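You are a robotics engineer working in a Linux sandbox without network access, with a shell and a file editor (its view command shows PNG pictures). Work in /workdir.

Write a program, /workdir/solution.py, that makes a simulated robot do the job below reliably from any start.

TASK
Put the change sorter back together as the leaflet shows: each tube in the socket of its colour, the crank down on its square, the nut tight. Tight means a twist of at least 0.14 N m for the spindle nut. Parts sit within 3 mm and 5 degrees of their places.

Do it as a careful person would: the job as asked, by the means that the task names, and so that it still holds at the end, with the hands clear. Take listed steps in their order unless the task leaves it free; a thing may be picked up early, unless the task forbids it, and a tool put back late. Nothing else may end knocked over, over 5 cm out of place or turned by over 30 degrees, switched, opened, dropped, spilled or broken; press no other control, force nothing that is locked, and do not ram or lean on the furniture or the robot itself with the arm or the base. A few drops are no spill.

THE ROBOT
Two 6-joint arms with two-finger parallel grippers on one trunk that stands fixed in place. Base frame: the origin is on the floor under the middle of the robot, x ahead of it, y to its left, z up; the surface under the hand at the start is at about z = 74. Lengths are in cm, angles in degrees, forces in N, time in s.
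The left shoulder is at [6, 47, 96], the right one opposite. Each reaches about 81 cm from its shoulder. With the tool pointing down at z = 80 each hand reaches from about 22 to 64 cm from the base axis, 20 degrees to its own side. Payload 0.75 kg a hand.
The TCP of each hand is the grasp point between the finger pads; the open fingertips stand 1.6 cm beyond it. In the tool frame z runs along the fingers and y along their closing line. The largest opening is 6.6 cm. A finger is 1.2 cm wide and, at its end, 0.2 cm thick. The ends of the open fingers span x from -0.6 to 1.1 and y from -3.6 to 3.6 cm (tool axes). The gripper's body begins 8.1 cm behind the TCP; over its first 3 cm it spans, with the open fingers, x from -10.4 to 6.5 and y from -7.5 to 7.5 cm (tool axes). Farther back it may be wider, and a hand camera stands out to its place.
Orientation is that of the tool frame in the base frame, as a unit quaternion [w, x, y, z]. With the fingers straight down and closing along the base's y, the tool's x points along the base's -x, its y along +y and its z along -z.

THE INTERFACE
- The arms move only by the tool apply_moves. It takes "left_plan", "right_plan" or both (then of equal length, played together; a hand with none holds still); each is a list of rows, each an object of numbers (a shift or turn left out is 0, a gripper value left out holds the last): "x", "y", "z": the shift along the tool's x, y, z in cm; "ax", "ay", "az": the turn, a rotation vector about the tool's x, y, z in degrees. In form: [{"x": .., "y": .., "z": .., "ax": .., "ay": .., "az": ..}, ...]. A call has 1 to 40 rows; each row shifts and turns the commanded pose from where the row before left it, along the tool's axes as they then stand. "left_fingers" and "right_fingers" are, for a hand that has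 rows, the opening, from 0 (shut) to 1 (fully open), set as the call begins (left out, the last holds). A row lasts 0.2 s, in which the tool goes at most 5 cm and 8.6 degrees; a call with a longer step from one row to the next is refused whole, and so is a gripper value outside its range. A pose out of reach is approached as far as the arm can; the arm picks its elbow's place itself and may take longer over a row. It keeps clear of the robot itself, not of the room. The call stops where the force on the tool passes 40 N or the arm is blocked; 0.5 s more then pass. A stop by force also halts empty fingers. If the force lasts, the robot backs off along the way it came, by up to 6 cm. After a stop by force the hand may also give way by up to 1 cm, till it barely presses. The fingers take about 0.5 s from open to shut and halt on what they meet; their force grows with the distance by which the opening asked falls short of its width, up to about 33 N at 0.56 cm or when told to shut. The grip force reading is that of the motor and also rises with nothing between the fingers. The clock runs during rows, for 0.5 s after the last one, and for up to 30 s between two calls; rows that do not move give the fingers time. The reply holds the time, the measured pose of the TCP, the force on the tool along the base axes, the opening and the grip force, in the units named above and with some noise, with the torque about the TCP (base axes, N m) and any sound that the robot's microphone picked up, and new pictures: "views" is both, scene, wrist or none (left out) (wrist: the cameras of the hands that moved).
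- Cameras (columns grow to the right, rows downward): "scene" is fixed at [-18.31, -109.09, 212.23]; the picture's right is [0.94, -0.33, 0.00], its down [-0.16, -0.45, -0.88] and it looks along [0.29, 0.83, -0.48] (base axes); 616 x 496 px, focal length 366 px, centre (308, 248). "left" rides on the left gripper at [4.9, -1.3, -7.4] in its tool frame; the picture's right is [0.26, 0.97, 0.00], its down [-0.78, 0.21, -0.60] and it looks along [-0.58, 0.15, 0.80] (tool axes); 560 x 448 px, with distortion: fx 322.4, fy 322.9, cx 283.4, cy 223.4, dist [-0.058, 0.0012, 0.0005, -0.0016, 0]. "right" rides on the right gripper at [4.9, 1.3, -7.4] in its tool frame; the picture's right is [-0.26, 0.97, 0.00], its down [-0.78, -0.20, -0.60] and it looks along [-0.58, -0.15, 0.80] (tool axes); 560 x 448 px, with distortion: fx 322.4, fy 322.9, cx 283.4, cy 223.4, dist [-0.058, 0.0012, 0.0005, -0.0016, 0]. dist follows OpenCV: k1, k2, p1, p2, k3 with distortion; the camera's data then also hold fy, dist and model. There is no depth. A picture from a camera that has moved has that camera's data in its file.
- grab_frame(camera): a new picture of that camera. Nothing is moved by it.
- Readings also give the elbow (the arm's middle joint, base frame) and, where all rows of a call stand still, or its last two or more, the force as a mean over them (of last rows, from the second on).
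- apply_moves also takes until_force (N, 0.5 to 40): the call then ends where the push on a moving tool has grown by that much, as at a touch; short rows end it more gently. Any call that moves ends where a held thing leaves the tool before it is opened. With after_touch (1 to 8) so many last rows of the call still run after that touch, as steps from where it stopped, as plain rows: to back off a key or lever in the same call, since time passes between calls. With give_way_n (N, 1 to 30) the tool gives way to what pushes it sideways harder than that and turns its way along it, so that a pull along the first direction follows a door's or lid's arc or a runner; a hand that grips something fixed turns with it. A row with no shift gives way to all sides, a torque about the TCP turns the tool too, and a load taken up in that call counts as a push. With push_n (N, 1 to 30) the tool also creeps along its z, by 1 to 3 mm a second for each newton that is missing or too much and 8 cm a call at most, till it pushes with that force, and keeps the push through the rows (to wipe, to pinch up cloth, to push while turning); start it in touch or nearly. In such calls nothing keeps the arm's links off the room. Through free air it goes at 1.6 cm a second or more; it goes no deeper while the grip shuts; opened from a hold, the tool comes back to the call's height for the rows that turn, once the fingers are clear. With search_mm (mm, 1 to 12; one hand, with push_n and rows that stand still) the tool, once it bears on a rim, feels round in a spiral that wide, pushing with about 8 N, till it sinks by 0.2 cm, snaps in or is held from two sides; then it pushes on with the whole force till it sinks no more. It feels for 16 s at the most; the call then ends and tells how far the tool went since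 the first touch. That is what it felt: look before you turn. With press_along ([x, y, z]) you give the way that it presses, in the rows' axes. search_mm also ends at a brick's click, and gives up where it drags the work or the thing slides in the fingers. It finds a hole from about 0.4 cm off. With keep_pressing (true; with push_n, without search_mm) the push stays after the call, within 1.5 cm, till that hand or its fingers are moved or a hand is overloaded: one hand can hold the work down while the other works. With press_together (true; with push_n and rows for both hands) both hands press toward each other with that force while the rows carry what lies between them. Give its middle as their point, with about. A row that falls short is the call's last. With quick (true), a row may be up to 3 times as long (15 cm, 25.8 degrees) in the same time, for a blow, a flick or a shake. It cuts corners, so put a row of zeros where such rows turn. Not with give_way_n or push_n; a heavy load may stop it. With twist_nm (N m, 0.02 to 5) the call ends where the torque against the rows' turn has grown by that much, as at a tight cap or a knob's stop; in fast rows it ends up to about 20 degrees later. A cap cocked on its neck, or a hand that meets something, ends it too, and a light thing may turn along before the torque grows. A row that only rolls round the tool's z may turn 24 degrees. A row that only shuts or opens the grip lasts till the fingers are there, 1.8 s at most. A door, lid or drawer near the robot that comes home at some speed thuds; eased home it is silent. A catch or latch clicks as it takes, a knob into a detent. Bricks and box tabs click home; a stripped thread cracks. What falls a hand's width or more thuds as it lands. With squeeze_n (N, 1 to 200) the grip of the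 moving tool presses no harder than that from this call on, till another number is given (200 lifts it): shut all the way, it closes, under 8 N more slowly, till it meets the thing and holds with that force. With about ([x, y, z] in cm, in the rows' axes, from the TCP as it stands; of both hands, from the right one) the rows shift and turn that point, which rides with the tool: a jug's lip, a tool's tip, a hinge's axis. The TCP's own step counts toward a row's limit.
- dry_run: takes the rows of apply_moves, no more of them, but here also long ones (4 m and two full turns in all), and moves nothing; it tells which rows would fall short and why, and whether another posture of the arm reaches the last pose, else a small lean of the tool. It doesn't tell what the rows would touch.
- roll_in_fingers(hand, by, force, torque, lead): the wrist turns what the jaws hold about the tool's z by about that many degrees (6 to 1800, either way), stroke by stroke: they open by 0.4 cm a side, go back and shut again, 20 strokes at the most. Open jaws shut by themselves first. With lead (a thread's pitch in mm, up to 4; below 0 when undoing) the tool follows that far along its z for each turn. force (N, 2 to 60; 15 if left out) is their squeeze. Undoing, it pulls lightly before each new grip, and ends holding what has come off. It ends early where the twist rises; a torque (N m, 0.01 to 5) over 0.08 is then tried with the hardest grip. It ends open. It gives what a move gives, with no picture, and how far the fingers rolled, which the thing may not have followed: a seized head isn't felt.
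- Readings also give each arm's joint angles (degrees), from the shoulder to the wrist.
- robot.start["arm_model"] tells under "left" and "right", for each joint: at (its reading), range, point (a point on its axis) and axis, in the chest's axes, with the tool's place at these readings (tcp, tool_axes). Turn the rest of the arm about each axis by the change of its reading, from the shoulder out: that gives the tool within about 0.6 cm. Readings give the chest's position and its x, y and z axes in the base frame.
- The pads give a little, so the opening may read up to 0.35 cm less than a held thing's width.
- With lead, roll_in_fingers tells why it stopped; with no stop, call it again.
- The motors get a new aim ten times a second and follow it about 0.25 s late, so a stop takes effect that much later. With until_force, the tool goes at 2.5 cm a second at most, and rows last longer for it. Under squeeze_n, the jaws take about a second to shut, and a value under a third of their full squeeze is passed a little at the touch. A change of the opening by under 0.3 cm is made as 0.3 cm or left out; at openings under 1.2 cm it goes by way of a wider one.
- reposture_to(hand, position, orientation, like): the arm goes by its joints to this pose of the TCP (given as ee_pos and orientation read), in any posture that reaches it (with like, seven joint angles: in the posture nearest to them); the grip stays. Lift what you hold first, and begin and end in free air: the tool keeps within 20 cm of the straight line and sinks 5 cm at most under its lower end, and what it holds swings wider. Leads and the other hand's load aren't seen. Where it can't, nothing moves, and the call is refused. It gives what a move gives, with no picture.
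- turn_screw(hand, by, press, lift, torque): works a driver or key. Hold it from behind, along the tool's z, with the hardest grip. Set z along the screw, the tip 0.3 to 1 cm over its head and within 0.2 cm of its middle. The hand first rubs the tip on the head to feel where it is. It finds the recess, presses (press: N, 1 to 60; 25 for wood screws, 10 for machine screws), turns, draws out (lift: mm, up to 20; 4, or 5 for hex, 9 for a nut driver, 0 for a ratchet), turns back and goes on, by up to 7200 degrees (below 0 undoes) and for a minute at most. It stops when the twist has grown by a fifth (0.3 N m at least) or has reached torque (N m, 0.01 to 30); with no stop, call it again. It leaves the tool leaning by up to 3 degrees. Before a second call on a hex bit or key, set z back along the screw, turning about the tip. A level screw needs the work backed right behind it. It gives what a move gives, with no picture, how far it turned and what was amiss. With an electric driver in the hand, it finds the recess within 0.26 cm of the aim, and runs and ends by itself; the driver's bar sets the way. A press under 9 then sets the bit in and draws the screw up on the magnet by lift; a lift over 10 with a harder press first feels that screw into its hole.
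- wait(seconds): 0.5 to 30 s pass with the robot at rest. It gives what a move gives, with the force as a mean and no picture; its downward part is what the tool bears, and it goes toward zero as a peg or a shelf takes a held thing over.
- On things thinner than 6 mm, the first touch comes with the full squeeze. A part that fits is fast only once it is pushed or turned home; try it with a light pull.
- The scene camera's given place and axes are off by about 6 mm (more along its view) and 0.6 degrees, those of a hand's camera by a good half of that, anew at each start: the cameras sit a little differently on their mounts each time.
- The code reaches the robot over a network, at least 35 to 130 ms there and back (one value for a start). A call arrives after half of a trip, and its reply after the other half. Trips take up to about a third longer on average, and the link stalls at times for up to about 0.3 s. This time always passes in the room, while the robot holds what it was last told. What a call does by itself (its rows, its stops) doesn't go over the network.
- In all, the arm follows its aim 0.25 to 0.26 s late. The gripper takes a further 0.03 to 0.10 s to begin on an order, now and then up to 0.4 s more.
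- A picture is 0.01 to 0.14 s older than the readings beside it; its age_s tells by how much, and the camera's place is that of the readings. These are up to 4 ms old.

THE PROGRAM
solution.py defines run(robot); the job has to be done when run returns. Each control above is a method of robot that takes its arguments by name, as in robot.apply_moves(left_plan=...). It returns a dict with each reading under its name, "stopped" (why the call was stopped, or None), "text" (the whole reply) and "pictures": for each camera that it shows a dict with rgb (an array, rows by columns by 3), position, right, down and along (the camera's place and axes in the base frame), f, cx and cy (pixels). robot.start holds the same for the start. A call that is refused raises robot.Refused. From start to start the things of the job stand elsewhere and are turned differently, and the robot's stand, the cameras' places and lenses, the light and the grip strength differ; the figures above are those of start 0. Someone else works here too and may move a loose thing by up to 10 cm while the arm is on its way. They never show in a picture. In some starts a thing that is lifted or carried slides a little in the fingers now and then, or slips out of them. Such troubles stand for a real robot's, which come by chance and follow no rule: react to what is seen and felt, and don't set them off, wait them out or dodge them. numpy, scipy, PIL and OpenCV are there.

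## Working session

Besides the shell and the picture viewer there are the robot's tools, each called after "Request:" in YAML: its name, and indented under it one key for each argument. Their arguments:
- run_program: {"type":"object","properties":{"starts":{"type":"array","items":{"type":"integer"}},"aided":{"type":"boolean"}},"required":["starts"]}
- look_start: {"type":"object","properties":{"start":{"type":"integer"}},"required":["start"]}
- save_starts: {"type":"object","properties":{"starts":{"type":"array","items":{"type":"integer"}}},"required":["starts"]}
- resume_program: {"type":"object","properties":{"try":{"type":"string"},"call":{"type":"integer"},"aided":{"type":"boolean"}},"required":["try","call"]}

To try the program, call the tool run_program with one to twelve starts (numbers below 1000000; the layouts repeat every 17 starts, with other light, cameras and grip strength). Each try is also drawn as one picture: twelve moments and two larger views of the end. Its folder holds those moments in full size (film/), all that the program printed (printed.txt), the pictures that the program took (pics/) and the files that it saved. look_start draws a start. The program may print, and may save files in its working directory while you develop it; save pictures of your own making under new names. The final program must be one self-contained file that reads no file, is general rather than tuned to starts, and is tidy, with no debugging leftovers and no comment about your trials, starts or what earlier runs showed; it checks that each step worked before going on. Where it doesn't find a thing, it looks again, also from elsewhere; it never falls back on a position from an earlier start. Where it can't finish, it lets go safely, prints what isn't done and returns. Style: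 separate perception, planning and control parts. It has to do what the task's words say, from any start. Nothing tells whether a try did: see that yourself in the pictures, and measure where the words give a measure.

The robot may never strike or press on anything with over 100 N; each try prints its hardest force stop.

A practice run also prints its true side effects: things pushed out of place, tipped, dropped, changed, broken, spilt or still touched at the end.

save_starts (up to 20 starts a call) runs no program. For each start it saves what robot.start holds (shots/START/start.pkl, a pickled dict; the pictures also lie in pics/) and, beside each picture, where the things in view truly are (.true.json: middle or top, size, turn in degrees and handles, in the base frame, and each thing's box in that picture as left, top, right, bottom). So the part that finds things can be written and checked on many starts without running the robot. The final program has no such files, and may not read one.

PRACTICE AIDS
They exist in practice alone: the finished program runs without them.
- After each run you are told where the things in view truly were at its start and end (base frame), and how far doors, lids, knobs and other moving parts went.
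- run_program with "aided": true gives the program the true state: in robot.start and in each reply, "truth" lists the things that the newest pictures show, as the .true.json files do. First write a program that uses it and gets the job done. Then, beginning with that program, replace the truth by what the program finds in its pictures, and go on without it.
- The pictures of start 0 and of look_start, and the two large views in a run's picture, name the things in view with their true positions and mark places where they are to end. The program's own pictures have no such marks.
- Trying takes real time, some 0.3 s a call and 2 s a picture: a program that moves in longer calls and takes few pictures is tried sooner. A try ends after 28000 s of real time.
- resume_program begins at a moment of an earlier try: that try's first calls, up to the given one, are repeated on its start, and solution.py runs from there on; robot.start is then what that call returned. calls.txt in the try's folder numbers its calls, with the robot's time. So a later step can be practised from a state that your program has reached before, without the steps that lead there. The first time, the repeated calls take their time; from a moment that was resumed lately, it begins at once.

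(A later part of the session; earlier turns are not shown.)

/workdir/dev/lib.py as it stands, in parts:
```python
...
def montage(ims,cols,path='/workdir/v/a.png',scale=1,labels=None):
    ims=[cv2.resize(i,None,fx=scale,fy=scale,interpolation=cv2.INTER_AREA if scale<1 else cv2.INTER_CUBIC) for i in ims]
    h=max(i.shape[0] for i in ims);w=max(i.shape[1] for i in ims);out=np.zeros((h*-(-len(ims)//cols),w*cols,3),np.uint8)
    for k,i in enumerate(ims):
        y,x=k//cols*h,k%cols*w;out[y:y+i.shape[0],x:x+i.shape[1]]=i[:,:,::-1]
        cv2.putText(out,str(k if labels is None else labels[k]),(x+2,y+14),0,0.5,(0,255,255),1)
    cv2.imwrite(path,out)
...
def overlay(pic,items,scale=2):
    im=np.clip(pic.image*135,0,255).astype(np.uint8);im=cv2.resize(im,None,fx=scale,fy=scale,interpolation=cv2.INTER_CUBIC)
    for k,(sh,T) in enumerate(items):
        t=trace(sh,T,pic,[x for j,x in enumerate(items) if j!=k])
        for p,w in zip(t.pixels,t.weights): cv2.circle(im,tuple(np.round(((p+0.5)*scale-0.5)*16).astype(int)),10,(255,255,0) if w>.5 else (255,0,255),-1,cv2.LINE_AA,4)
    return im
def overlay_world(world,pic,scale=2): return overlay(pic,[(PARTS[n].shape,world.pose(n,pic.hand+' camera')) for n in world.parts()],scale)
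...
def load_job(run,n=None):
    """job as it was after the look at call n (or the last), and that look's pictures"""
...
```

```bash
cd /workdir && cat dev/lib.py dev/rec.py dev/mk.sh dev/e11.py dev/d1.py dev/t_plan.py; python3 dev/lay.py
```

```text
"""dev: loads the src modules into one namespace"""
import os;os.environ['OMP_NUM_THREADS']=os.environ['OPENBLAS_NUM_THREADS']='1'
import glob,sys,time,pickle
sys.path.insert(0,'/workdir/dev')
for _f in sorted(glob.glob('/workdir/src/*.py')): exec(compile(open(_f).read(),_f,'exec'))
np.set_printoptions(precision=2,suppress=True,linewidth=200)
TRUE={'change sorter base':'base','front shield':'shield','coin rail':'rail','hopper bowl':'bowl','pocket disc':'disc','hand crank':'crank','spindle nut':'nut','shield stand':'stand'}
def true_poses(things):
    out={}
    for t in things:
        n=TRUE.get(t['name'],t['name']);T=shift(*t['centre'][:2],t['foot_top_z'][0])@turn('z',t['yaw'])
        out[n]=T@{'bowl':shift(y=0.45),'crank':shift(x=-0.88)}.get(n,shift())
    if 'shield' in out and 'stand' not in out: out['stand']=out['shield']@shift(z=-.4)
    return out
def layout(s):
    import json
    return true_poses([t for c in ('scene','left','right') for t in json.load(open(f'/workdir/shots/{s%17}/pics/000_{c}.true.json'))['things']])
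def records(run):
    d=run if os.path.isdir(str(run)) else glob.glob('/workdir/runs/%s*'%run)[0]
    out=[]
    with open(d+'/rec.pkl','rb') as f:
        while True:
            try: x=pickle.load(f)
            except (EOFError,pickle.UnpicklingError): break
            if x[0]!='note' and x[2].get('pictures'):
                for v in x[2]['pictures'].values(): v['rgb']=cv2.imdecode(v['rgb'],1)
            out.append(x)
    return out
def montage(ims,cols,path='/workdir/v/a.png',scale=1,labels=None):
    ims=[cv2.resize(i,None,fx=scale,fy=scale,interpolation=cv2.INTER_AREA if scale<1 else cv2.INTER_CUBIC) for i in ims]
    h=max(i.shape[0] for i in ims);w=max(i.shape[1] for i in ims);out=np.zeros((h*-(-len(ims)//cols),w*cols,3),np.uint8)
    for k,i in enumerate(ims):
        y,x=k//cols*h,k%cols*w;out[y:y+i.shape[0],x:x+i.shape[1]]=i[:,:,::-1]
        cv2.putText(out,str(k if labels is None else labels[k]),(x+2,y+14),0,0.5,(0,255,255),1)
    cv2.imwrite(path,out)
def views(run):
    """(hand, reply) of each wrist picture"""
    return [(h,x[2]) for x in records(run) if x[0]!='note' and x[2].get('pictures') for h in x[2]['pictures'] if h!='scene']
def overlay(pic,items,scale=2):
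    im=np.clip(pic.image*135,0,255).astype(np.uint8);im=cv2.resize(im,None,fx=scale,fy=scale,interpolation=cv2.INTER_CUBIC)
    for k,(sh,T) in enumerate(items):
        t=trace(sh,T,pic,[x for j,x in enumerate(items) if j!=k])
        for p,w in zip(t.pixels,t.weights): cv2.circle(im,tuple(np.round(((p+0.5)*scale-0.5)*16).astype(int)),10,(255,255,0) if w>.5 else (255,0,255),-1,cv2.LINE_AA,4)
    return im
def overlay_world(world,pic,scale=2): return overlay(pic,[(PARTS[n].shape,world.pose(n,pic.hand+' camera')) for n in world.parts()],scale)
def plot(series,w=560,h=300,title=''):
    """series: list of (x,y,colour)"""
    X=np.concatenate([s[0] for s in series]);Y=np.concatenate([s[1] for s in series]);im=np.full((h,w,3),255,np.uint8)
    x0,x1,y0,y1=X.min(),X.max()+1e-9,Y.min(),Y.max()+1e-9
    for x,y,c in series:
        P=np.c_[(np.array(x)-x0)/(x1-x0)*(w-20)+10,h-10-(np.array(y)-y0)/(y1-y0)*(h-30)].astype(np.int32)
        cv2.polylines(im,[P],False,c,1)
        for p in P: cv2.circle(im,tuple(map(int,p)),2,c,-1)
    cv2.putText(im,'%s x %.2f..%.2f y %.2f..%.2f'%(title,x0,x1,y0,y1),(30,14),0,.45,(0,0,0),1);return im
def load_job(run,n=None):
    """job as it was after the look at call n (or the last), and that look's pictures"""
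    R=records(run);G={'Workbench':type('W',(),{'look':0}),'np':np}
    looks=[(i,x[2]) for i,x in enumerate(R) if x[0]=='note' and x[1]=='look' and (n is None or x[2]['n']<=n)];i,L=looks[-1]
    src=open('/workdir/dev/rec.py').read();src=src[src.index('def _restore'):src.index('def checkpoint')];exec(src,globals())
    reply=[x for x in R[:i] if x[0]=='apply_moves'][-1][2]
    class Rb: start=reply
    j=_restore(Rb,L['state']);pics=[j.bench.vision.develop(h,reply['pictures'][h]) for h in HANDS if h in reply['pictures']];j.bench.pictures=pics
    return j,pics

# ---- dev only: recorder, checkpoints
import pickle as _pk, time as _tm, os as _os, glob as _gl, traceback as _tb, copy as _cp
np.set_printoptions(precision=2,suppress=True,linewidth=200)
class Rec:
    def __init__(s,robot):
        s._r=robot;s.Refused=robot.Refused;s.start=robot.start;s.n=0;s.f=open('rec.pkl','wb');s.t0=_tm.time();s._put('start',{},robot.start)
    def _put(s,name,kw,r):
        r=dict(r);s.clock=r.get('clock',0);s.last=r
        if r.get('pictures'): r['pictures']={k:{**v,'rgb':cv2.imencode('.png',v['rgb'],[cv2.IMWRITE_PNG_COMPRESSION,1])[1]} for k,v in r['pictures'].items()}
        _pk.dump((name,kw,r,_tm.time()-s.t0),s.f);s.f.flush()
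    def note(s,tag,x): _pk.dump(('note',tag,x,_tm.time()-s.t0),s.f);s.f.flush()
    def __getattr__(s,name):
        def call(**kw):
            s.n+=1;r=getattr(s._r,name)(**kw);s._put(name,kw,r);return r
        return call
_G={}
def _fmt(x):
    if isinstance(x,np.ndarray) and x.shape==(6,): return '[%.2f %.2f %.2f | %.1f %.1f %.1f]'%(*x[:3],*np.degrees(x[3:]))
    return '%.2f'%x if isinstance(x,float) else str(x)
def note(*a):
    r=_G['robot'];open('log.txt','a').write('%3d %4.0f '%(r.n,r.clock)+' '.join(map(_fmt,a))+'\n')
def _plain(o,skip=()):
    return {k:v for k,v in o.__dict__.items() if k not in skip}
def _state():
    j=_G['job'];b=j.bench;w=b.world
    return dict(world=_plain(w,['linkages']),errors={h:w.linkages[h].errors for h in HANDS},vision=_plain(b.vision,['world','lenses','log']),
      lenses={h:_plain(b.vision.lenses[h]) for h in HANDS},arms={h:_plain(b.arms[h],['robot','on_reply','nominal','reply']) for h in HANDS},
      bench=_plain(b,['robot','world','vision','arms','pictures']),job=_plain(j,['bench','world']))
def _restore(robot,S):
    class R0: pass
    r0=R0();r0.start=dict(robot.start);r0.start['pictures']={h:dict(f=1,cx=1,cy=1,rgb=np.zeros((2,2,3))) for h in HANDS}
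    b=Workbench(r0);j=Assembly(b);b.robot=robot;w=b.world;w.__dict__.update(S['world']);b.vision.__dict__.update(S['vision']);b.__dict__.update(S['bench']);j.__dict__.update(S['job'])
    for h in HANDS: w.linkages[h].errors=S['errors'][h];b.vision.lenses[h].__dict__.update(S['lenses'][h]);b.arms[h].__dict__.update(S['arms'][h]);b.arms[h].robot=robot
    return j
def checkpoint(tag):
    r=_G['robot'];_pk.dump(_state(),open('cp_%d.pkl'%r.n,'wb'));note('CHECKPOINT',tag)
_look0=Workbench.look
def _look(self,*hands):
    self.vision.log=[];r=_look0(self,*hands);rb=_G['robot'];w=self.world
    rb.note('look',dict(n=rb.n,state=_state(),log=[(h,n,tuple(s)) for h,n,s in self.vision.log]))
    open('looks.txt','a').write('%3d '%rb.n+' '.join('%s:%s %.2f/%.2f/%.2f%s'%(h[0],n[:4],s.shown,s.edges,s.colours,'' if is_good(s) else '!') for h,n,s in self.vision.log)+'\n')
    return r
Workbench.look=_look
def begin(robot,resume=None):
    robot=_G['robot']=Rec(robot)
    if resume:
        robot.n=resume[1];j=_restore(robot,_pk.load(open(_gl.glob('/workdir/runs/%s*'%resume[0])[0]+'/cp_%d.pkl'%resume[1],'rb')))
    else: j=Assembly(Workbench(robot))
    _G['job']=j;return j
#!/bin/sh
cd /workdir; cat src/*.py dev/rec.py $1 > solution.py; python3 -c "import ast;ast.parse(open('solution.py').read())"
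def run(robot):
    j=begin(robot)
    try:
        j.prepare();checkpoint('surveyed')
        for n in list(SEATS)[:9]: j.fit(n);checkpoint('done '+n)
    except Trouble as e: note('TROUBLE',e)
    except Exception: note(_tb.format_exc())
from lib import *
j,p=load_job('017_start27');b=j.bench;w=b.world;name='dime tube';hand=w.holders[name];seat=SEATS[name];j.target=seat.pose;L=w.linkages[hand]
grasp = Grasp(w.pose(hand, name), 0, 0, 0);turns = np.arange(0, 360, seat.turns)
costs = station_costs(L, [grasp], j.seat_pose(name) @ turn('z', turns), seat.travel + HOVER,np.array([2.8]), b.obstacles(without=[name]))
j.target = seat.pose @ turn('z', turns[costs.argmin()]);goal=L.solve(j.tool_at(name,seat.travel+2*HOVER));ob=b.obstacles(hand);ob.balls=None;c=b.carried(hand)
print(hand,w.joints[hand],goal,ob.arm_clearance(L,np.array([w.joints[hand],goal]),c))
for up in (0,2,5,8,11,18): q=L.solve(shift(z=up)@L.tool(goal));print(up,joint_margin(q),ob.arm_clearance(L,q,c))
from lib import *
for s in range(17):
    W=layout(s);W.pop('leaflet',None);line='%2d '%s;t0=time.time()
    for n,seat in SEATS.items():
        ob=Obstacles(74,[(PARTS[k].shape,T) for k,T in W.items() if k!=n])
        tg=equivalents(W[seat.host]@seat.pose,seat.turns)
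        p=plan_transfer(PARTS[n],W[n],tg,seat.travel+HOVER+.5,ob)
        if p.hand is None: line+='| %-17s'%(n[:3]+' NONE');W[n]=tg[0];continue
        tl=180-lean_of(p.grasp.pose);tl*=-np.sign(p.grasp.pose[2,0]) if tl>1 else 1
        line+='| %-17s'%('%s %s%3.0f x%.0f %.1f'%(n[:3],p.hand[0],tl,p.grasp.pose[0,3] if n in('rail','shield') else 0,p.cost));W[n]=p.target
    print(line,'%.0fs'%(time.time()-t0),flush=True)
   base          dime          penny         nickel        quarter       shield        rail          bowl          disc          crank         nut           leaflet       
 0 37,13,97      38,54         38,27         30,29         66,27         57,43,-85     39,41,-86     56,-4,-29     47,-20        33,-29,143    38,-10        77,-5,-94      []
 1 54,-0,-6      38,35         47,42         51,20         34,3          69,21,-74     36,16,-180    53,-22,-163   52,-45        32,-18,-24    41,-15        -              []
 2 40,-5,-173    31,28         49,8          21,17         38,10         53,23,-108    40,32,92      49,-25,-86    34,-40        27,-22,-13    58,-40        -              ['shield stand']
 3 52,6,-96      39,19         34,28         29,38         33,4          59,30,-99     47,34,89      49,-18,-143   55,-35        31,16,111     36,-23        -              []
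 4 46,1,-173     36,36         30,-3         36,31         34,15         59,29,-61     44,26,80      52,-24,-51    46,-44        32,-25,-116   57,-41        -              ['shield stand']
 5 47,-5,-90     42,8          33,-7         30,0          45,42         46,19,-110    36,17,-83     57,-27,56     59,-46        31,-22,55     42,-31        -              ['shield stand']
 6 57,0,-90      43,-10        50,38         80,31         44,8          62,25,-102    46,24,-47     57,-21,-86    48,-40        42,-30,169    39,-5         -              ['shield stand']
 7 46,2,-86      30,31         51,30         32,22         51,44         62,27,-64     42,25,-94     42,-21,121    60,-34        37,-37,-76    29,-6         -              []
 8 57,-4,-112    42,19         50,37         33,23         61,26         68,18,-95     37,2,-72      59,-38,150    38,-36        35,-17,97     40,-26        -              []
 9 49,2,-45      62,19         31,13         28,18         29,6          55,28,-90     43,25,126     53,-21,-103   52,-46        40,-25,-86    50,-32        -              ['shield stand']
10 50,-0,-86     36,6          41,-16        37,11         36,23         54,21,-84     45,22,84      53,-21,-76    56,-36        40,-37,79     33,-12        -              ['shield stand']
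11 54,3,-105     38,28         36,4          40,21         43,33         72,24,-110    50,25,-93     52,-24,-8     58,-43        36,-14,17     48,-36        -              []
12 55,12,-112    34,40         36,26         35,31         38,15         66,37,-115    46,40,-115    51,-15,-81    50,-30        39,-12,101    45,-4         -              []
13 45,5,-84      49,19         38,32         33,33         59,6          57,30,-103    47,32,-98     52,-20,89     37,-37        30,17,102     41,-15        -              ['shield stand']
14 55,-3,-95     53,44         36,40         39,9          32,13         63,18,-97     46,25,-69     47,-24,-38    60,-41        43,-43,-43    38,-7         -              []
15 51,4,-86      29,33         30,28         34,43         52,32         61,33,-80     44,30,-87     61,-15,75     40,-15        30,3,-89      38,-36        -              ['shield stand']
16 52,4,173      60,21         53,22         35,18         31,11         51,35,-108    40,38,-83     55,-14,-102   61,-36        36,-21,-51    48,-30        -              ['shield stand']
```

```bash
cd /workdir && for s in 20 22 27; do echo == $s; cat runs/018_start$s/log.txt | cut -c1-150; done; ls runs/018_start22 runs/018_start22/film | head -60
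```

```text
== 20
 17   44 CHECKPOINT surveyed
 24   60 grip quarter tube 2.81 2.91 [0.03 0.01 0.08 | -0.1 0.1 -0.3]
 26   63 bring quarter tube 1.37
 30   78 CHECKPOINT hover quarter tube
 31   79 hover quarter tube [0.01 0.02 2.22 | -0.1 0.2 -0.2] [0.03 0.02 0.02 | 0.2 0.2 2.1]
 35   84 hover quarter tube [-0.15 -0.04 1.37 | 0.0 0.3 -0.0] [0.03 0.02 0.02 | 0.2 0.2 2.2]
 39   91 peck quarter tube [0.07 -0.02 0.39 | 0.1 -0.0 0.0]
 41   93 down quarter tube [-0.01 -0.05 0.20 | -0.1 0.1 0.3]
 44   98 seated quarter tube [-0.00 -0.04 -0.01 | 0.1 -0.3 0.0]
 44   98 CHECKPOINT done quarter tube
 53  116 grip dime tube 2.13 2.27 [0.07 0.09 -0.03 | -0.2 0.3 0.2]
 55  119 bring dime tube 0.48
 60  141 CHECKPOINT hover dime tube
 61  142 hover dime tube [0.06 0.21 2.26 | 0.3 -0.0 -0.1] [0.02 0.02 0.02 | 0.2 0.2 2.1]
 63  144 hover dime tube [0.10 0.01 1.36 | 0.0 -0.2 0.3] [0.02 0.02 0.02 | 0.2 0.2 2.2]
 66  149 peck dime tube [-0.08 -0.05 0.52 | 0.0 0.1 -0.1]
 68  152 down dime tube [-0.06 0.05 0.02 | 0.2 0.0 0.2]
 71  157 seated dime tube [-0.05 0.04 -0.00 | -0.0 -0.1 -0.0]
 71  157 CHECKPOINT done dime tube
 78  174 grip nickel tube 2.50 2.60 [-0.07 -0.05 0.01 | -0.1 -0.1 -0.2]
 80  177 bring nickel tube 1.86
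 84  194 CHECKPOINT hover nickel tube
 85  195 hover nickel tube [0.07 0.03 1.93 | -0.4 -0.2 0.1] [0.02 0.02 0.02 | 0.2 0.2 2.1]
 89  200 hover nickel tube [-0.11 -0.00 1.54 | -0.2 0.0 0.1] [0.02 0.02 0.02 | 0.2 0.2 2.2]
 93  207 peck nickel tube [-0.03 -0.03 0.35 | -0.2 -0.0 -0.1]
 95  209 down nickel tube [-0.02 0.05 0.03 | -0.1 0.2 -0.2]
 98  214 seated nickel tube [0.01 0.06 0.02 | -0.0 -0.2 0.0]
 98  214 CHECKPOINT done nickel tube
105  230 grip penny tube 2.29 2.38 [0.12 -0.17 -0.08 | 0.3 0.2 -0.0]
107  233 bring penny tube 2.55
111  246 CHECKPOINT hover penny tube
112  247 hover penny tube [0.01 -0.05 2.19 | 0.2 0.2 -0.1] [0.02 0.02 0.02 | 0.2 0.2 2.1]
116  252 hover penny tube [-0.04 -0.03 1.48 | 0.1 -0.0 -0.2] [0.02 0.02 0.02 | 0.2 0.2 2.2]
120  258 peck penny tube [0.12 -0.10 1.03 | -0.2 -0.5 -0.2]
121  259 hover penny tube [-0.03 -0.03 1.00 | 0.4 1.0 -0.1] [0.02 0.02 0.03 | 0.2 0.2 5.5]
125  265 peck penny tube [-0.01 0.05 0.29 | 0.1 0.1 -0.1]
127  268 down penny tube [0.10 -0.02 0.02 | -0.2 -0.4 -0.2]
130  273 seated penny tube [0.04 -0.05 0.00 | -0.2 0.4 -0.0]
130  273 CHECKPOINT done penny tube
137  287 grip shield 0.31 0.40 [0.03 0.15 -0.02 | -0.4 -0.0 0.2]
139  290 bring shield 2.02
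143  301 CHECKPOINT hover shield
144  302 hover shield [-0.14 -0.02 8.83 | 0.1 0.8 -0.1] [0.33 0.02 0.16 | 0.2 2.3 0.3]
148  307 hover shield [0.44 0.08 8.53 | 0.1 -1.1 0.0] [0.05 0.02 0.02 | 0.2 0.2 0.2]
152  314 peck shield [0.29 0.29 7.78 | 0.7 -0.6 -0.1]
153  314 hover shield [0.27 0.33 7.77 | 0.7 -0.1 0.1] [0.04 0.02 0.02 | 0.2 0.2 0.2]
156  319 peck shield [0.13 0.20 7.80 | 0.7 -0.5 -0.1]
157  320 hover shield [0.14 0.25 7.80 | 0.7 -0.5 -0.0] [0.05 0.02 0.04 | 0.2 0.4 0.2]
159  324 peck shield [0.25 0.32 7.80 | 0.7 -0.6 0.0]
160  325 hover shield [0.26 0.30 7.81 | 0.7 -0.6 -0.0] [0.06 0.02 0.05 | 0.2 0.6 0.2]
164  331 peck shield [0.19 0.21 7.79 | 0.5 -0.5 0.0]
165  332 hover shield [0.22 0.24 7.80 | 0.6 -0.6 0.1] [0.06 0.02 0.06 | 0.2 0.7 0.2]
168  337 peck shield [0.17 0.22 7.80 | 0.6 -0.4 0.0]
169  338 hover shield [0.18 0.21 7.79 | 0.6 -0.4 -0.2] [0.07 0.02 0.06 | 0.2 0.8 0.2]
173  344 peck shield [0.24 0.21 7.79 | 0.6 -0.5 -0.0]
174  345 hover shield [0.22 0.21 7.79 | 0.5 -0.5 0.1] [0.08 0.02 0.07 | 0.2 0.9 0.2]
178  351 peck shield [0.13 0.24 7.78 | 0.6 -0.4 0.1]
179  352 hover shield [0.12 0.24 7.77 | 0.6 0.1 -0.1] [0.05 0.02 0.02 | 0.2 0.2 0.2]
182  357 peck shield [0.13 0.31 7.81 | 0.7 -0.4 0.2]
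183  358 hover shield [0.17 0.34 7.82 | 0.8 -0.4 0.4] [0.06 0.02 0.04 | 0.2 0.4 0.2]
187  364 peck shield [0.21 0.19 7.78 | 0.6 -0.5 -0.1]
188  365 hover shield [0.21 0.21 7.81 | 0.6 -0.5 -0.2] [0.06 0.02 0.05 | 0.2 0.6 0.2]
192  371 peck shield [0.14 0.21 7.84 | 0.8 -0.4 -0.2]
193  372 hover shield [0.16 0.19 7.81 | 0.8 -0.4 -0.1] [0.07 0.02 0.06 | 0.2 0.7 0.2]
197  378 peck shield [0.13 0.14 7.79 | 0.6 -0.4 -0.1]
197  378 TROUBLE the shield does not go in
== 22
 17   46 CHECKPOINT surveyed
 25   61 grip quarter tube 2.75 2.91 [-0.07 -0.03 -0.04 | -0.0 -0.0 0.1]
 27   64 bring quarter tube 3.32
 31   80 CHECKPOINT hover quarter tube
 32   81 hover quarter tube [0.08 -0.25 2.01 | -0.4 -0.7 0.2] [0.03 0.02 0.03 | 0.2 0.2 5.4]
 35   85 hover quarter tube [-0.05 0.01 1.43 | 0.2 -0.0 0.2] [0.02 0.02 0.02 | 0.2 0.2 5.4]
 37   89 peck quarter tube [0.03 -0.05 0.30 | -0.0 0.1 0.0]
 39   91 down quarter tube [-0.07 -0.00 0.01 | 0.0 0.3 0.1]
 42   96 seated quarter tube [-0.05 0.01 -0.01 | 0.1 -0.4 0.0]
 42   96 CHECKPOINT done quarter tube
 50  112 grip dime tube 2.17 2.27 [0.06 -0.03 0.09 | 0.1 0.1 -0.2]
 52  114 bring dime tube 0.54
 57  136 CHECKPOINT hover dime tube
 58  137 hover dime tube [-0.03 0.13 2.32 | 0.2 -0.2 0.1] [0.03 0.02 0.02 | 0.2 0.2 2.1]
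 60  140 hover dime tube [0.14 0.19 1.38 | 0.2 -0.2 -0.1] [0.03 0.02 0.02 | 0.2 0.3 2.2]
 64  146 peck dime tube [-0.19 -0.07 0.17 | -0.4 0.4 0.2]
 66  148 down dime tube [-0.06 -0.03 0.03 | -0.1 -0.0 -0.2]
 69  153 seated dime tube [0.02 0.02 0.01 | -0.0 0.1 -0.0]
 69  153 CHECKPOINT done dime tube
 76  172 grip nickel tube 2.51 2.60 [0.01 -0.03 0.14 | 0.1 0.1 -0.2]
 78  175 bring nickel tube 1.51
 82  193 CHECKPOINT hover nickel tube
 83  194 hover nickel tube [-0.17 0.04 2.23 | -0.1 0.0 0.1] [0.02 0.02 0.02 | 0.2 0.2 2.1]
 85  196 hover nickel tube [0.02 -0.00 1.36 | 0.0 -0.2 -0.0] [0.02 0.02 0.02 | 0.2 0.2 2.2]
 89  202 peck nickel tube [-0.08 -0.02 0.24 | 0.1 0.1 0.1]
 91  205 down nickel tube [-0.01 0.14 0.06 | -0.0 0.1 0.2]
 94  210 seated nickel tube [-0.08 0.11 0.02 | 0.1 0.3 -0.0]
 94  210 CHECKPOINT done nickel tube
103  229 grip penny tube 2.29 2.38 [0.22 0.08 0.11 | 0.1 0.4 -0.2]
105  232 bring penny tube 3.04
108  240 CHECKPOINT hover penny tube
109  241 hover penny tube [0.07 -0.04 2.24 | -0.1 0.1 -0.2] [0.03 0.03 0.02 | 0.4 0.3 2.1]
111  244 hover penny tube [-0.07 -0.11 1.40 | -0.1 0.3 -0.0] [0.03 0.04 0.02 | 0.5 0.4 2.2]
115  250 peck penny tube [-0.07 -0.10 0.22 | -0.0 0.1 0.1]
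117  253 down penny tube [0.12 0.08 0.03 | 0.4 -0.1 0.1]
120  258 seated penny tube [-0.02 0.10 0.05 | 0.1 0.3 0.0]
120  258 CHECKPOINT done penny tube
128  277 grip shield 0.30 0.40 [0.00 -0.10 0.07 | 0.2 0.1 0.2]
130  280 bring shield 3.22
135  298 CHECKPOINT hover shield
136  299 hover shield [-0.17 -0.16 8.62 | -0.0 0.8 -0.1] [0.05 0.02 0.03 | 0.2 0.3 0.2]
138  302 hover shield [0.05 0.03 8.08 | 0.1 -0.0 -0.2] [0.05 0.02 0.03 | 0.2 0.2 0.2]
141  307 peck shield [-0.08 -0.11 7.24 | -0.2 0.0 -0.1]
143  312 down shield [0.54 -0.56 1.19 | 4.1 -2.3 -7.6]
146  317 seated shield [0.00 0.12 0.01 | -2.4 -0.6 2.4]
146  317 CHECKPOINT done shield
152  328 grip rail 0.34 0.36 [0.01 -0.07 -0.06 | 0.2 0.1 -0.0]
154  331 bring rail 0.89
159  354 CHECKPOINT hover rail
160  354 hover rail [-0.01 0.01 2.08 | 0.1 0.4 -0.1] [0.03 0.03 0.03 | 0.2 0.1 0.1]
162  357 hover rail [-0.02 -0.10 1.83 | -0.0 0.1 -0.1] [0.02 0.03 0.03 | 0.2 0.1 0.1]
166  363 peck rail [-0.09 -0.02 0.40 | -0.0 0.1 -0.1]
168  365 down rail [0.06 -0.04 0.09 | 0.8 0.1 0.0]
171  371 seated rail [0.06 -0.04 0.10 | 1.6 0.2 -0.0]
171  371 CHECKPOINT done rail
171  371 TROUBLE no grasp for the bowl
== 27
 17   47 CHECKPOINT surveyed
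 23   59 grip quarter tube 2.76 2.91 [0.02 -0.01 0.07 | 0.1 0.1 0.1]
 25   62 bring quarter tube 2.75
 29   79 CHECKPOINT hover quarter tube
 30   80 hover quarter tube [-0.19 0.18 2.10 | 0.3 0.2 -0.1] [0.03 0.02 0.02 | 0.2 0.2 2.1]
 32   82 hover quarter tube [-0.03 -0.06 1.50 | -0.4 0.1 0.1] [0.03 0.02 0.02 | 0.2 0.2 2.1]
 36   88 peck quarter tube [0.08 -0.01 0.27 | -0.1 -0.1 0.1]
 38   90 down quarter tube [0.10 0.03 -0.03 | 0.1 -0.3 0.1]
 41   96 seated quarter tube [0.04 0.04 -0.02 | -0.0 0.1 -0.0]
 41   96 CHECKPOINT done quarter tube
 48  108 grip dime tube 2.12 2.27 [0.10 -0.06 0.03 | 0.0 0.2 0.1]
 50  111 bring dime tube 0.48
 54  127 CHECKPOINT hover dime tube
 55  128 hover dime tube [0.06 -0.04 2.11 | -0.1 -0.0 -0.1] [0.03 0.02 0.03 | 0.2 0.2 2.1]
 58  132 hover dime tube [0.09 0.10 1.48 | 0.3 -0.1 -0.0] [0.03 0.02 0.02 | 0.2 0.2 2.2]
 62  138 peck dime tube [-0.05 -0.02 0.33 | 0.2 0.0 -0.0]
 64  140 down dime tube [0.08 0.03 -0.00 | 0.5 0.0 0.0]
 67  145 seated dime tube [0.01 0.04 0.00 | -0.1 0.1 0.0]
 67  145 CHECKPOINT done dime tube
 74  164 grip nickel tube 2.48 2.60 [-0.08 0.09 0.03 | -0.1 -0.1 0.1]
 76  167 bring nickel tube 1.28
 80  181 CHECKPOINT hover nickel tube
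 81  182 hover nickel tube [-0.05 0.02 2.21 | -0.1 0.1 0.1] [0.03 0.02 0.02 | 0.2 0.2 2.1]
 84  185 hover nickel tube [0.01 -0.06 1.51 | -0.2 -0.1 -0.1] [0.02 0.02 0.02 | 0.2 0.2 2.1]
 86  189 peck nickel tube [0.34 -0.01 1.05 | -0.1 -0.6 0.0]
 87  190 hover nickel tube [0.04 -0.01 1.15 | 0.0 1.0 0.0] [0.03 0.02 0.03 | 0.2 0.3 5.5]
 91  196 peck nickel tube [0.28 -0.01 1.16 | -0.1 -0.7 0.0]
 92  196 hover nickel tube [-0.08 -0.02 1.09 | -0.4 2.8 0.1] [0.05 0.02 0.03 | 0.2 0.4 7.4]
 94  200 peck nickel tube [0.26 -0.01 1.14 | -0.1 -0.7 -0.1]
 95  200 hover nickel tube [0.26 -0.01 1.15 | -0.1 -0.8 -0.1] [0.04 0.02 0.02 | 0.2 0.3 7.4]
 98  205 peck nickel tube [0.04 -0.02 1.05 | 0.0 -0.3 -0.0]
 99  206 hover nickel tube [0.03 -0.04 1.07 | 0.1 -0.0 -0.0] [0.04 0.02 0.02 | 0.2 0.3 7.4]
103  212 peck nickel tube [-0.09 0.04 0.42 | -0.0 0.1 0.3]
105  214 down nickel tube [-0.00 -0.00 0.10 | -0.0 -0.0 0.1]
108  219 seated nickel tube [-0.04 0.00 0.04 | 0.1 0.1 -0.0]
108  219 CHECKPOINT done nickel tube
116  240 grip penny tube 2.28 2.38 [-0.02 0.05 0.02 | 0.1 -0.2 -0.5]
118  242 bring penny tube 3.72
122  257 CHECKPOINT hover penny tube
123  258 hover penny tube [0.05 0.03 2.42 | 0.2 -0.1 -0.3] [0.02 0.02 0.02 | 0.2 0.2 2.1]
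125  260 hover penny tube [-0.02 -0.02 1.62 | 0.1 0.0 -0.2] [0.02 0.02 0.02 | 0.2 0.2 2.2]
128  265 peck penny tube [0.11 0.21 1.14 | 0.4 -0.4 0.0]
129  266 hover penny tube [-0.02 0.26 1.08 | 1.0 1.3 0.0] [0.02 0.02 0.02 | 0.2 0.2 5.5]
133  272 peck penny tube [0.29 0.36 1.10 | 0.7 -0.8 0.2]
134  272 hover penny tube [0.28 0.31 1.11 | 0.7 -0.8 0.1] [0.02 0.02 0.02 | 0.2 0.2 5.5]
137  277 peck penny tube [0.15 0.17 1.12 | 0.3 -0.4 -0.1]
138  278 hover penny tube [0.14 0.16 1.12 | 0.3 -0.4 -0.1] [0.02 0.02 0.02 | 0.2 0.2 5.5]
142  284 peck penny tube [0.28 0.03 1.01 | 0.3 -0.7 -0.0]
143  284 hover penny tube [-0.01 0.07 1.04 | 0.5 1.7 -0.0] [0.02 0.02 0.03 | 0.2 0.2 7.4]
147  290 peck penny tube [0.21 0.09 1.02 | 0.2 -0.5 0.1]
148  291 hover penny tube [0.24 -0.02 0.95 | -0.2 2.0 0.2] [0.03 0.02 0.03 | 0.2 0.3 9.0]
152  297 peck penny tube [0.24 -0.04 0.92 | 0.2 -0.4 -0.3]
153  298 hover penny tube [0.28 -0.06 0.90 | 0.4 -0.2 -0.4] [0.03 0.02 0.03 | 0.2 0.3 9.0]
157  304 peck penny tube [0.25 0.20 1.06 | 0.5 -0.7 0.0]
158  305 hover penny tube [0.24 0.20 1.06 | 0.6 -0.5 -0.0] [0.03 0.02 0.02 | 0.2 0.3 9.0]
162  311 peck penny tube [0.44 0.00 0.97 | -0.1 -0.8 0.0]
163  312 hover penny tube [-0.08 0.11 1.07 | 0.7 2.2 0.0] [0.04 0.02 0.03 | 0.2 0.3 10.3]
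167  318 peck penny tube [0.12 0.16 1.16 | 0.6 -0.4 -0.2]
168  319 hover penny tube [0.13 0.12 1.15 | 0.5 -0.3 -0.3] [0.05 0.04 0.04 | 0.4 0.5 10.3]
170  322 peck penny tube [0.30 0.31 1.15 | 0.6 -0.9 0.1]
171  323 hover penny tube [0.30 0.27 1.15 | 0.6 -0.8 0.0] [0.06 0.05 0.05 | 0.6 0.7 10.3]
173  327 peck penny tube [0.18 0.23 1.15 | 0.3 -0.8 0.3]
173  327 TROUBLE the penny tube does not go in
runs/018_start22:
calls.txt
cp_108.pkl
cp_120.pkl
cp_135.pkl
cp_146.pkl
cp_159.pkl
cp_17.pkl
cp_171.pkl
cp_31.pkl
cp_42.pkl
cp_57.pkl
cp_69.pkl
cp_82.pkl
cp_94.pkl
film
film.png
log.txt
looks.txt
pics
printed.txt
rec.pkl
solution.py

runs/018_start22/film:
00_0s.png
01_19s.png
02_46s.png
03_64s.png
04_87s.png
05_114s.png
06_141s.png
07_183s.png
08_218s.png
09_258s.png
10_324s.png
11_371s.png
```

```bash
cd /workdir && sed -n 130,150p runs/018_start22/calls.txt | cut -c1-220; cat > dev/v2.py <<'E'
from lib import *
# usage: v2.py run n1 n2 ... : pictures of the looks at these calls, with the world overlaid
run=sys.argv[1];ims=[];lab=[]
for n in sys.argv[2:]:
    raw=n.endswith('r');n=int(n.rstrip('r'))
    j,p=load_job(run,n)
    for pic in p: ims.append(overlay(pic,[],1.4) if raw else overlay_world(j.world,pic,1.4));lab.append('%d %s'%(n,pic.hand))
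montage(ims,2,labels=lab)
E
cd dev && python3 v2.py 018_start22 138 143r
```

```text
130 279.7 s apply_moves
131 285.2 s apply_moves
132 290.1 s apply_moves
133 291.0 s apply_moves
134 292.7 s apply_moves
135 298.2 s apply_moves
136 299.0 s apply_moves
137 300.8 s apply_moves
138 301.7 s apply_moves
139 303.6 s apply_moves
140 304.8 s apply_moves
141 306.7 s apply_moves
142 310.9 s apply_moves
143 311.7 s apply_moves
144 313.7 s apply_moves
145 316.4 s apply_moves
146 317.2 s apply_moves
147 321.1 s apply_moves
148 322.0 s apply_moves
149 324.0 s apply_moves
150 324.8 s apply_moves
```

View /workdir/v/a.png

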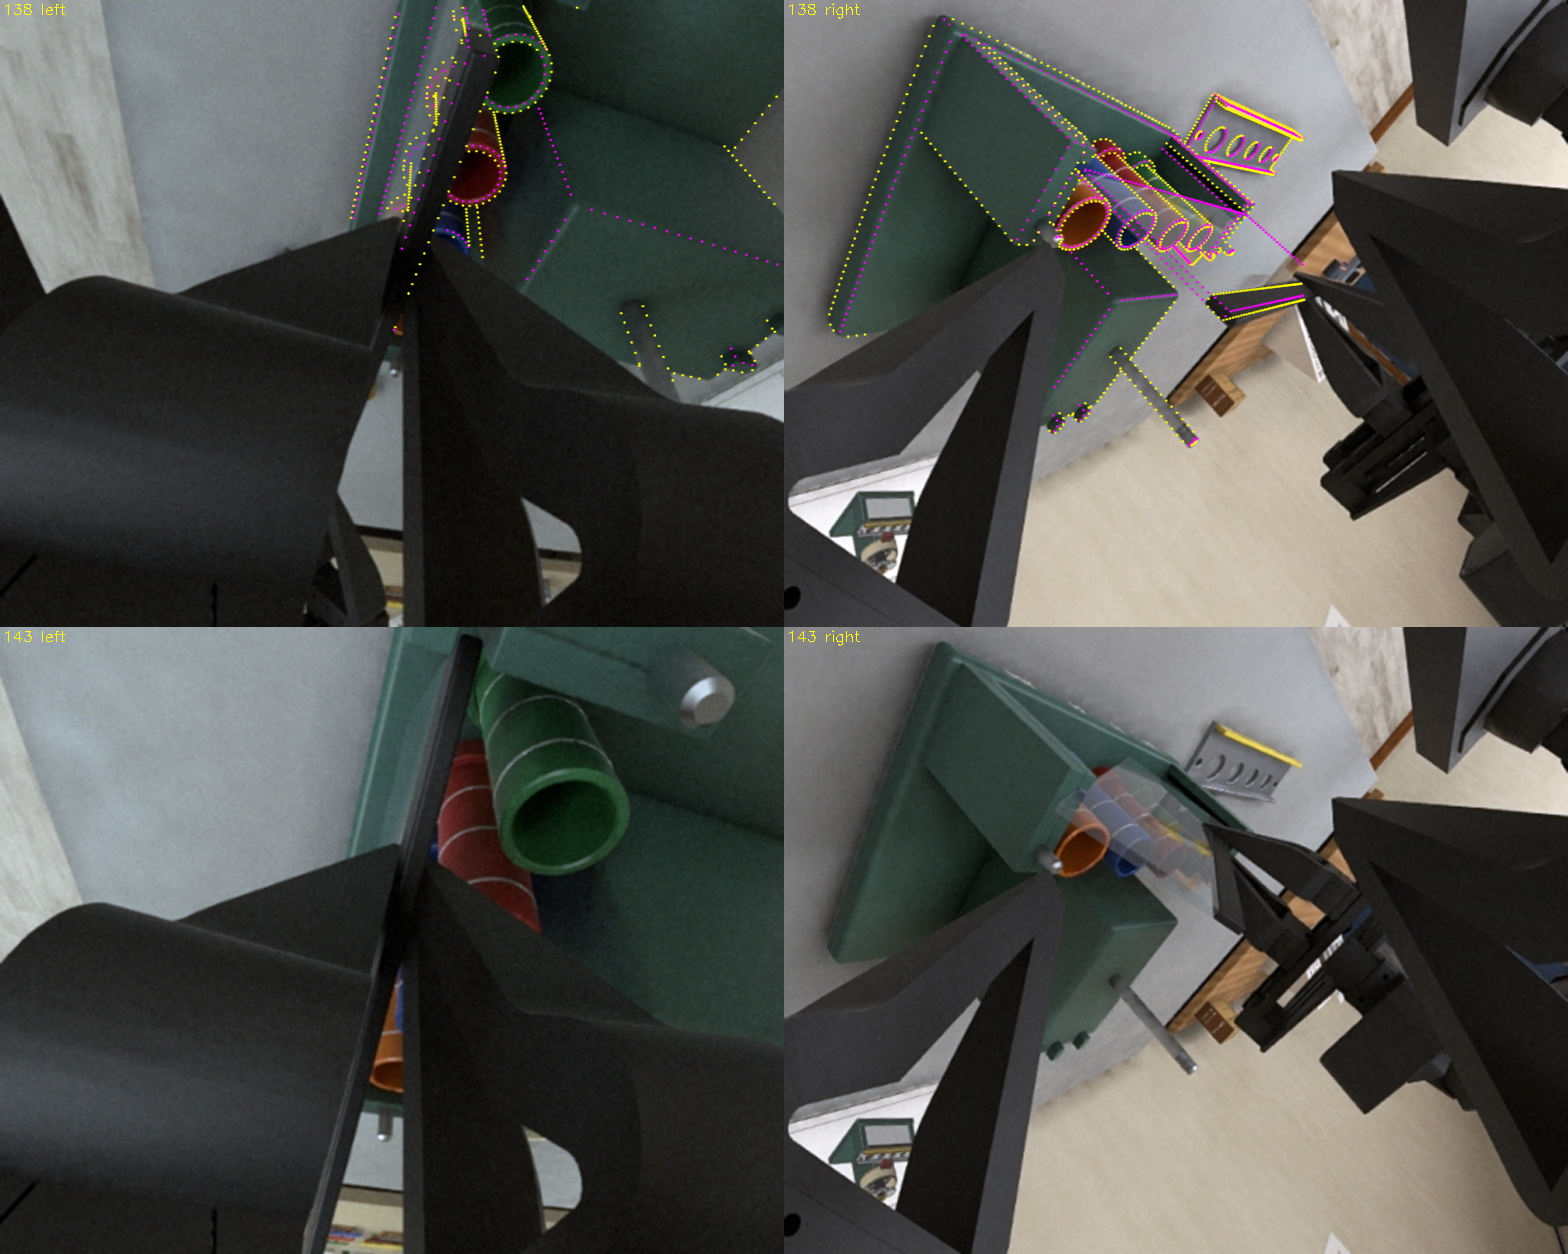

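```bash
cd /workdir && cat dev/e9.py dev/e10.py dev/s1.py dev/s2.py; ls runs; cd dev; python3 s2.py 2>&1 | head -70
```

```text
def run(robot):
    robot=Rec(robot);rng=np.random.default_rng(1);arms={h:Arm(robot,h,lambda r:0) for h in HANDS}
    for h in HANDS: arms[h].take_over()
    def go(h,q):
        a=arms[h];a.follow(a.nominal.line(a.joints,q,4.4,7.6))
    for h in HANDS:
        a=arms[h];L=a.nominal;go(h,L.solve(shift(z=112-L.tool(a.joints)[2,3])@L.tool(a.joints)));go(h,resting_joints(L))
    for h,dw in (('left',2),('right',1)):
        a=arms[h];L=a.nominal;s=SIDE[h]
        for T in (shift(46,8*s,101)@turn('z',-45*s)@turn('y',-35)@DOWN,shift(42,28*s,98)@turn('z',30)@DOWN):
            q0=L.solve(T);go(h,q0)
            for k in range(10):
                goal=L.solve(shift(*rng.normal(0,.25,3))@T)
                for j in range(4):
                    st=a.joints;a.follow([goal],dwell=dw);robot.note('step',(h,j,st,goal,a.joints,a.lags.copy(),a.reply['clock']))
            st=a.joints;a.hold(20);robot.note('creep',(h,a.joints-st))
        go(h,resting_joints(L))
def run(robot):
    robot=Rec(robot);arms={h:Arm(robot,h,lambda r:0) for h in HANDS}
    for h in HANDS: arms[h].take_over()
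    def go(h,q):
        a=arms[h];a.follow(a.nominal.line(a.joints,q,4.4,7.6))
    for h in HANDS:
        a=arms[h];L=a.nominal;go(h,L.solve(shift(z=112-L.tool(a.joints)[2,3])@L.tool(a.joints)));go(h,resting_joints(L))
    h='left';a=arms[h];L=a.nominal;go(h,L.solve(shift(46,8,101)@turn('z',-35)@turn('y',-35)@DOWN))
    for d in [.05]*26+[-.05]*46+[.05]*40+[0]*3:
        a._send(a._rows_to(a.command+d));robot.note('step',(a.command,a.joints,a.reply['clock'],a.reply['left_joint angles'],a.reply['left_force']))
    for k in range(6):
        a.hold(10);robot.note('step',(a.command,a.joints,a.reply['clock'],a.reply['left_joint angles'],a.reply['left_force']))
from lib import *
for d in sorted(glob.glob('/workdir/runs/%s_*'%sys.argv[1])):
    R=records(d);S=[x[2] for x in R if x[0]=='note' and x[1]=='step']
    for h in HANDS:
        L=Linkage(h);print(d[-7:],h,end=' ')
        for j in range(4):
            E=np.array([L.tool(s[4])[:3,3]-L.tool(s[3])[:3,3] for s in S if s[0]==h and s[1]==j])*10;print(np.sqrt(np.median(E**2,0))*1.48,end=' ')
        E=np.array([s[4]-s[3] for s in S if s[0]==h and s[1]>0]);print('joints',np.sqrt(np.median(E**2,0))*1.48)
    print('  creep',[x[2][1].round(2).tolist() for x in R if x[0]=='note' and x[1]=='creep'][:2])
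for s in S[:16]: print(s[1],'want',s[3]-s[2],'err',s[4]-s[3],'sag',s[5][:,0],'fr',s[5][:,1])
from lib import *
ims=[]
for d in sorted(glob.glob('/workdir/runs/%s_*'%sys.argv[1])):
    S=[x[2] for x in records(d) if x[0]=='note' and x[1]=='step'];C=np.array([s[0] for s in S]);Q=np.array([s[1] for s in S]);t=np.arange(len(S))
    for j in range(6): ims.append(plot([(t,C[:,j]-C[0,j],(255,0,0)),(t,Q[:,j]-C[0,j],(0,0,255))],title='j%d'%j))
montage(ims,3)
002_start0
003_start0
004_start2
005_start7
006_start8
007_start1
007_start3
008_start1
008_start3
009_start7
010_start7
012_start17
012_start18
013_start19
013_start20
013_start21
013_start22
013_start23
013_start24
013_start25
013_start26
014_start27
014_start28
014_start29
014_start30
014_start31
014_start32
014_start33
014_start34
015_start19
015_start20
015_start21
015_start22
016_start19
016_start20
017_start20
017_start22
017_start24
017_start27
018_start20
018_start22
018_start24
018_start27
Traceback (most recent call last):
  File "/workdir/dev/s2.py", line 3, in <module>
    for d in sorted(glob.glob('/workdir/runs/%s_*'%sys.argv[1])):
                                                   ~~~~~~~~^^^
IndexError: list index out of range
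```

```bash
cd /workdir/dev; python3 s2.py 016
```

```text
(no output)
```

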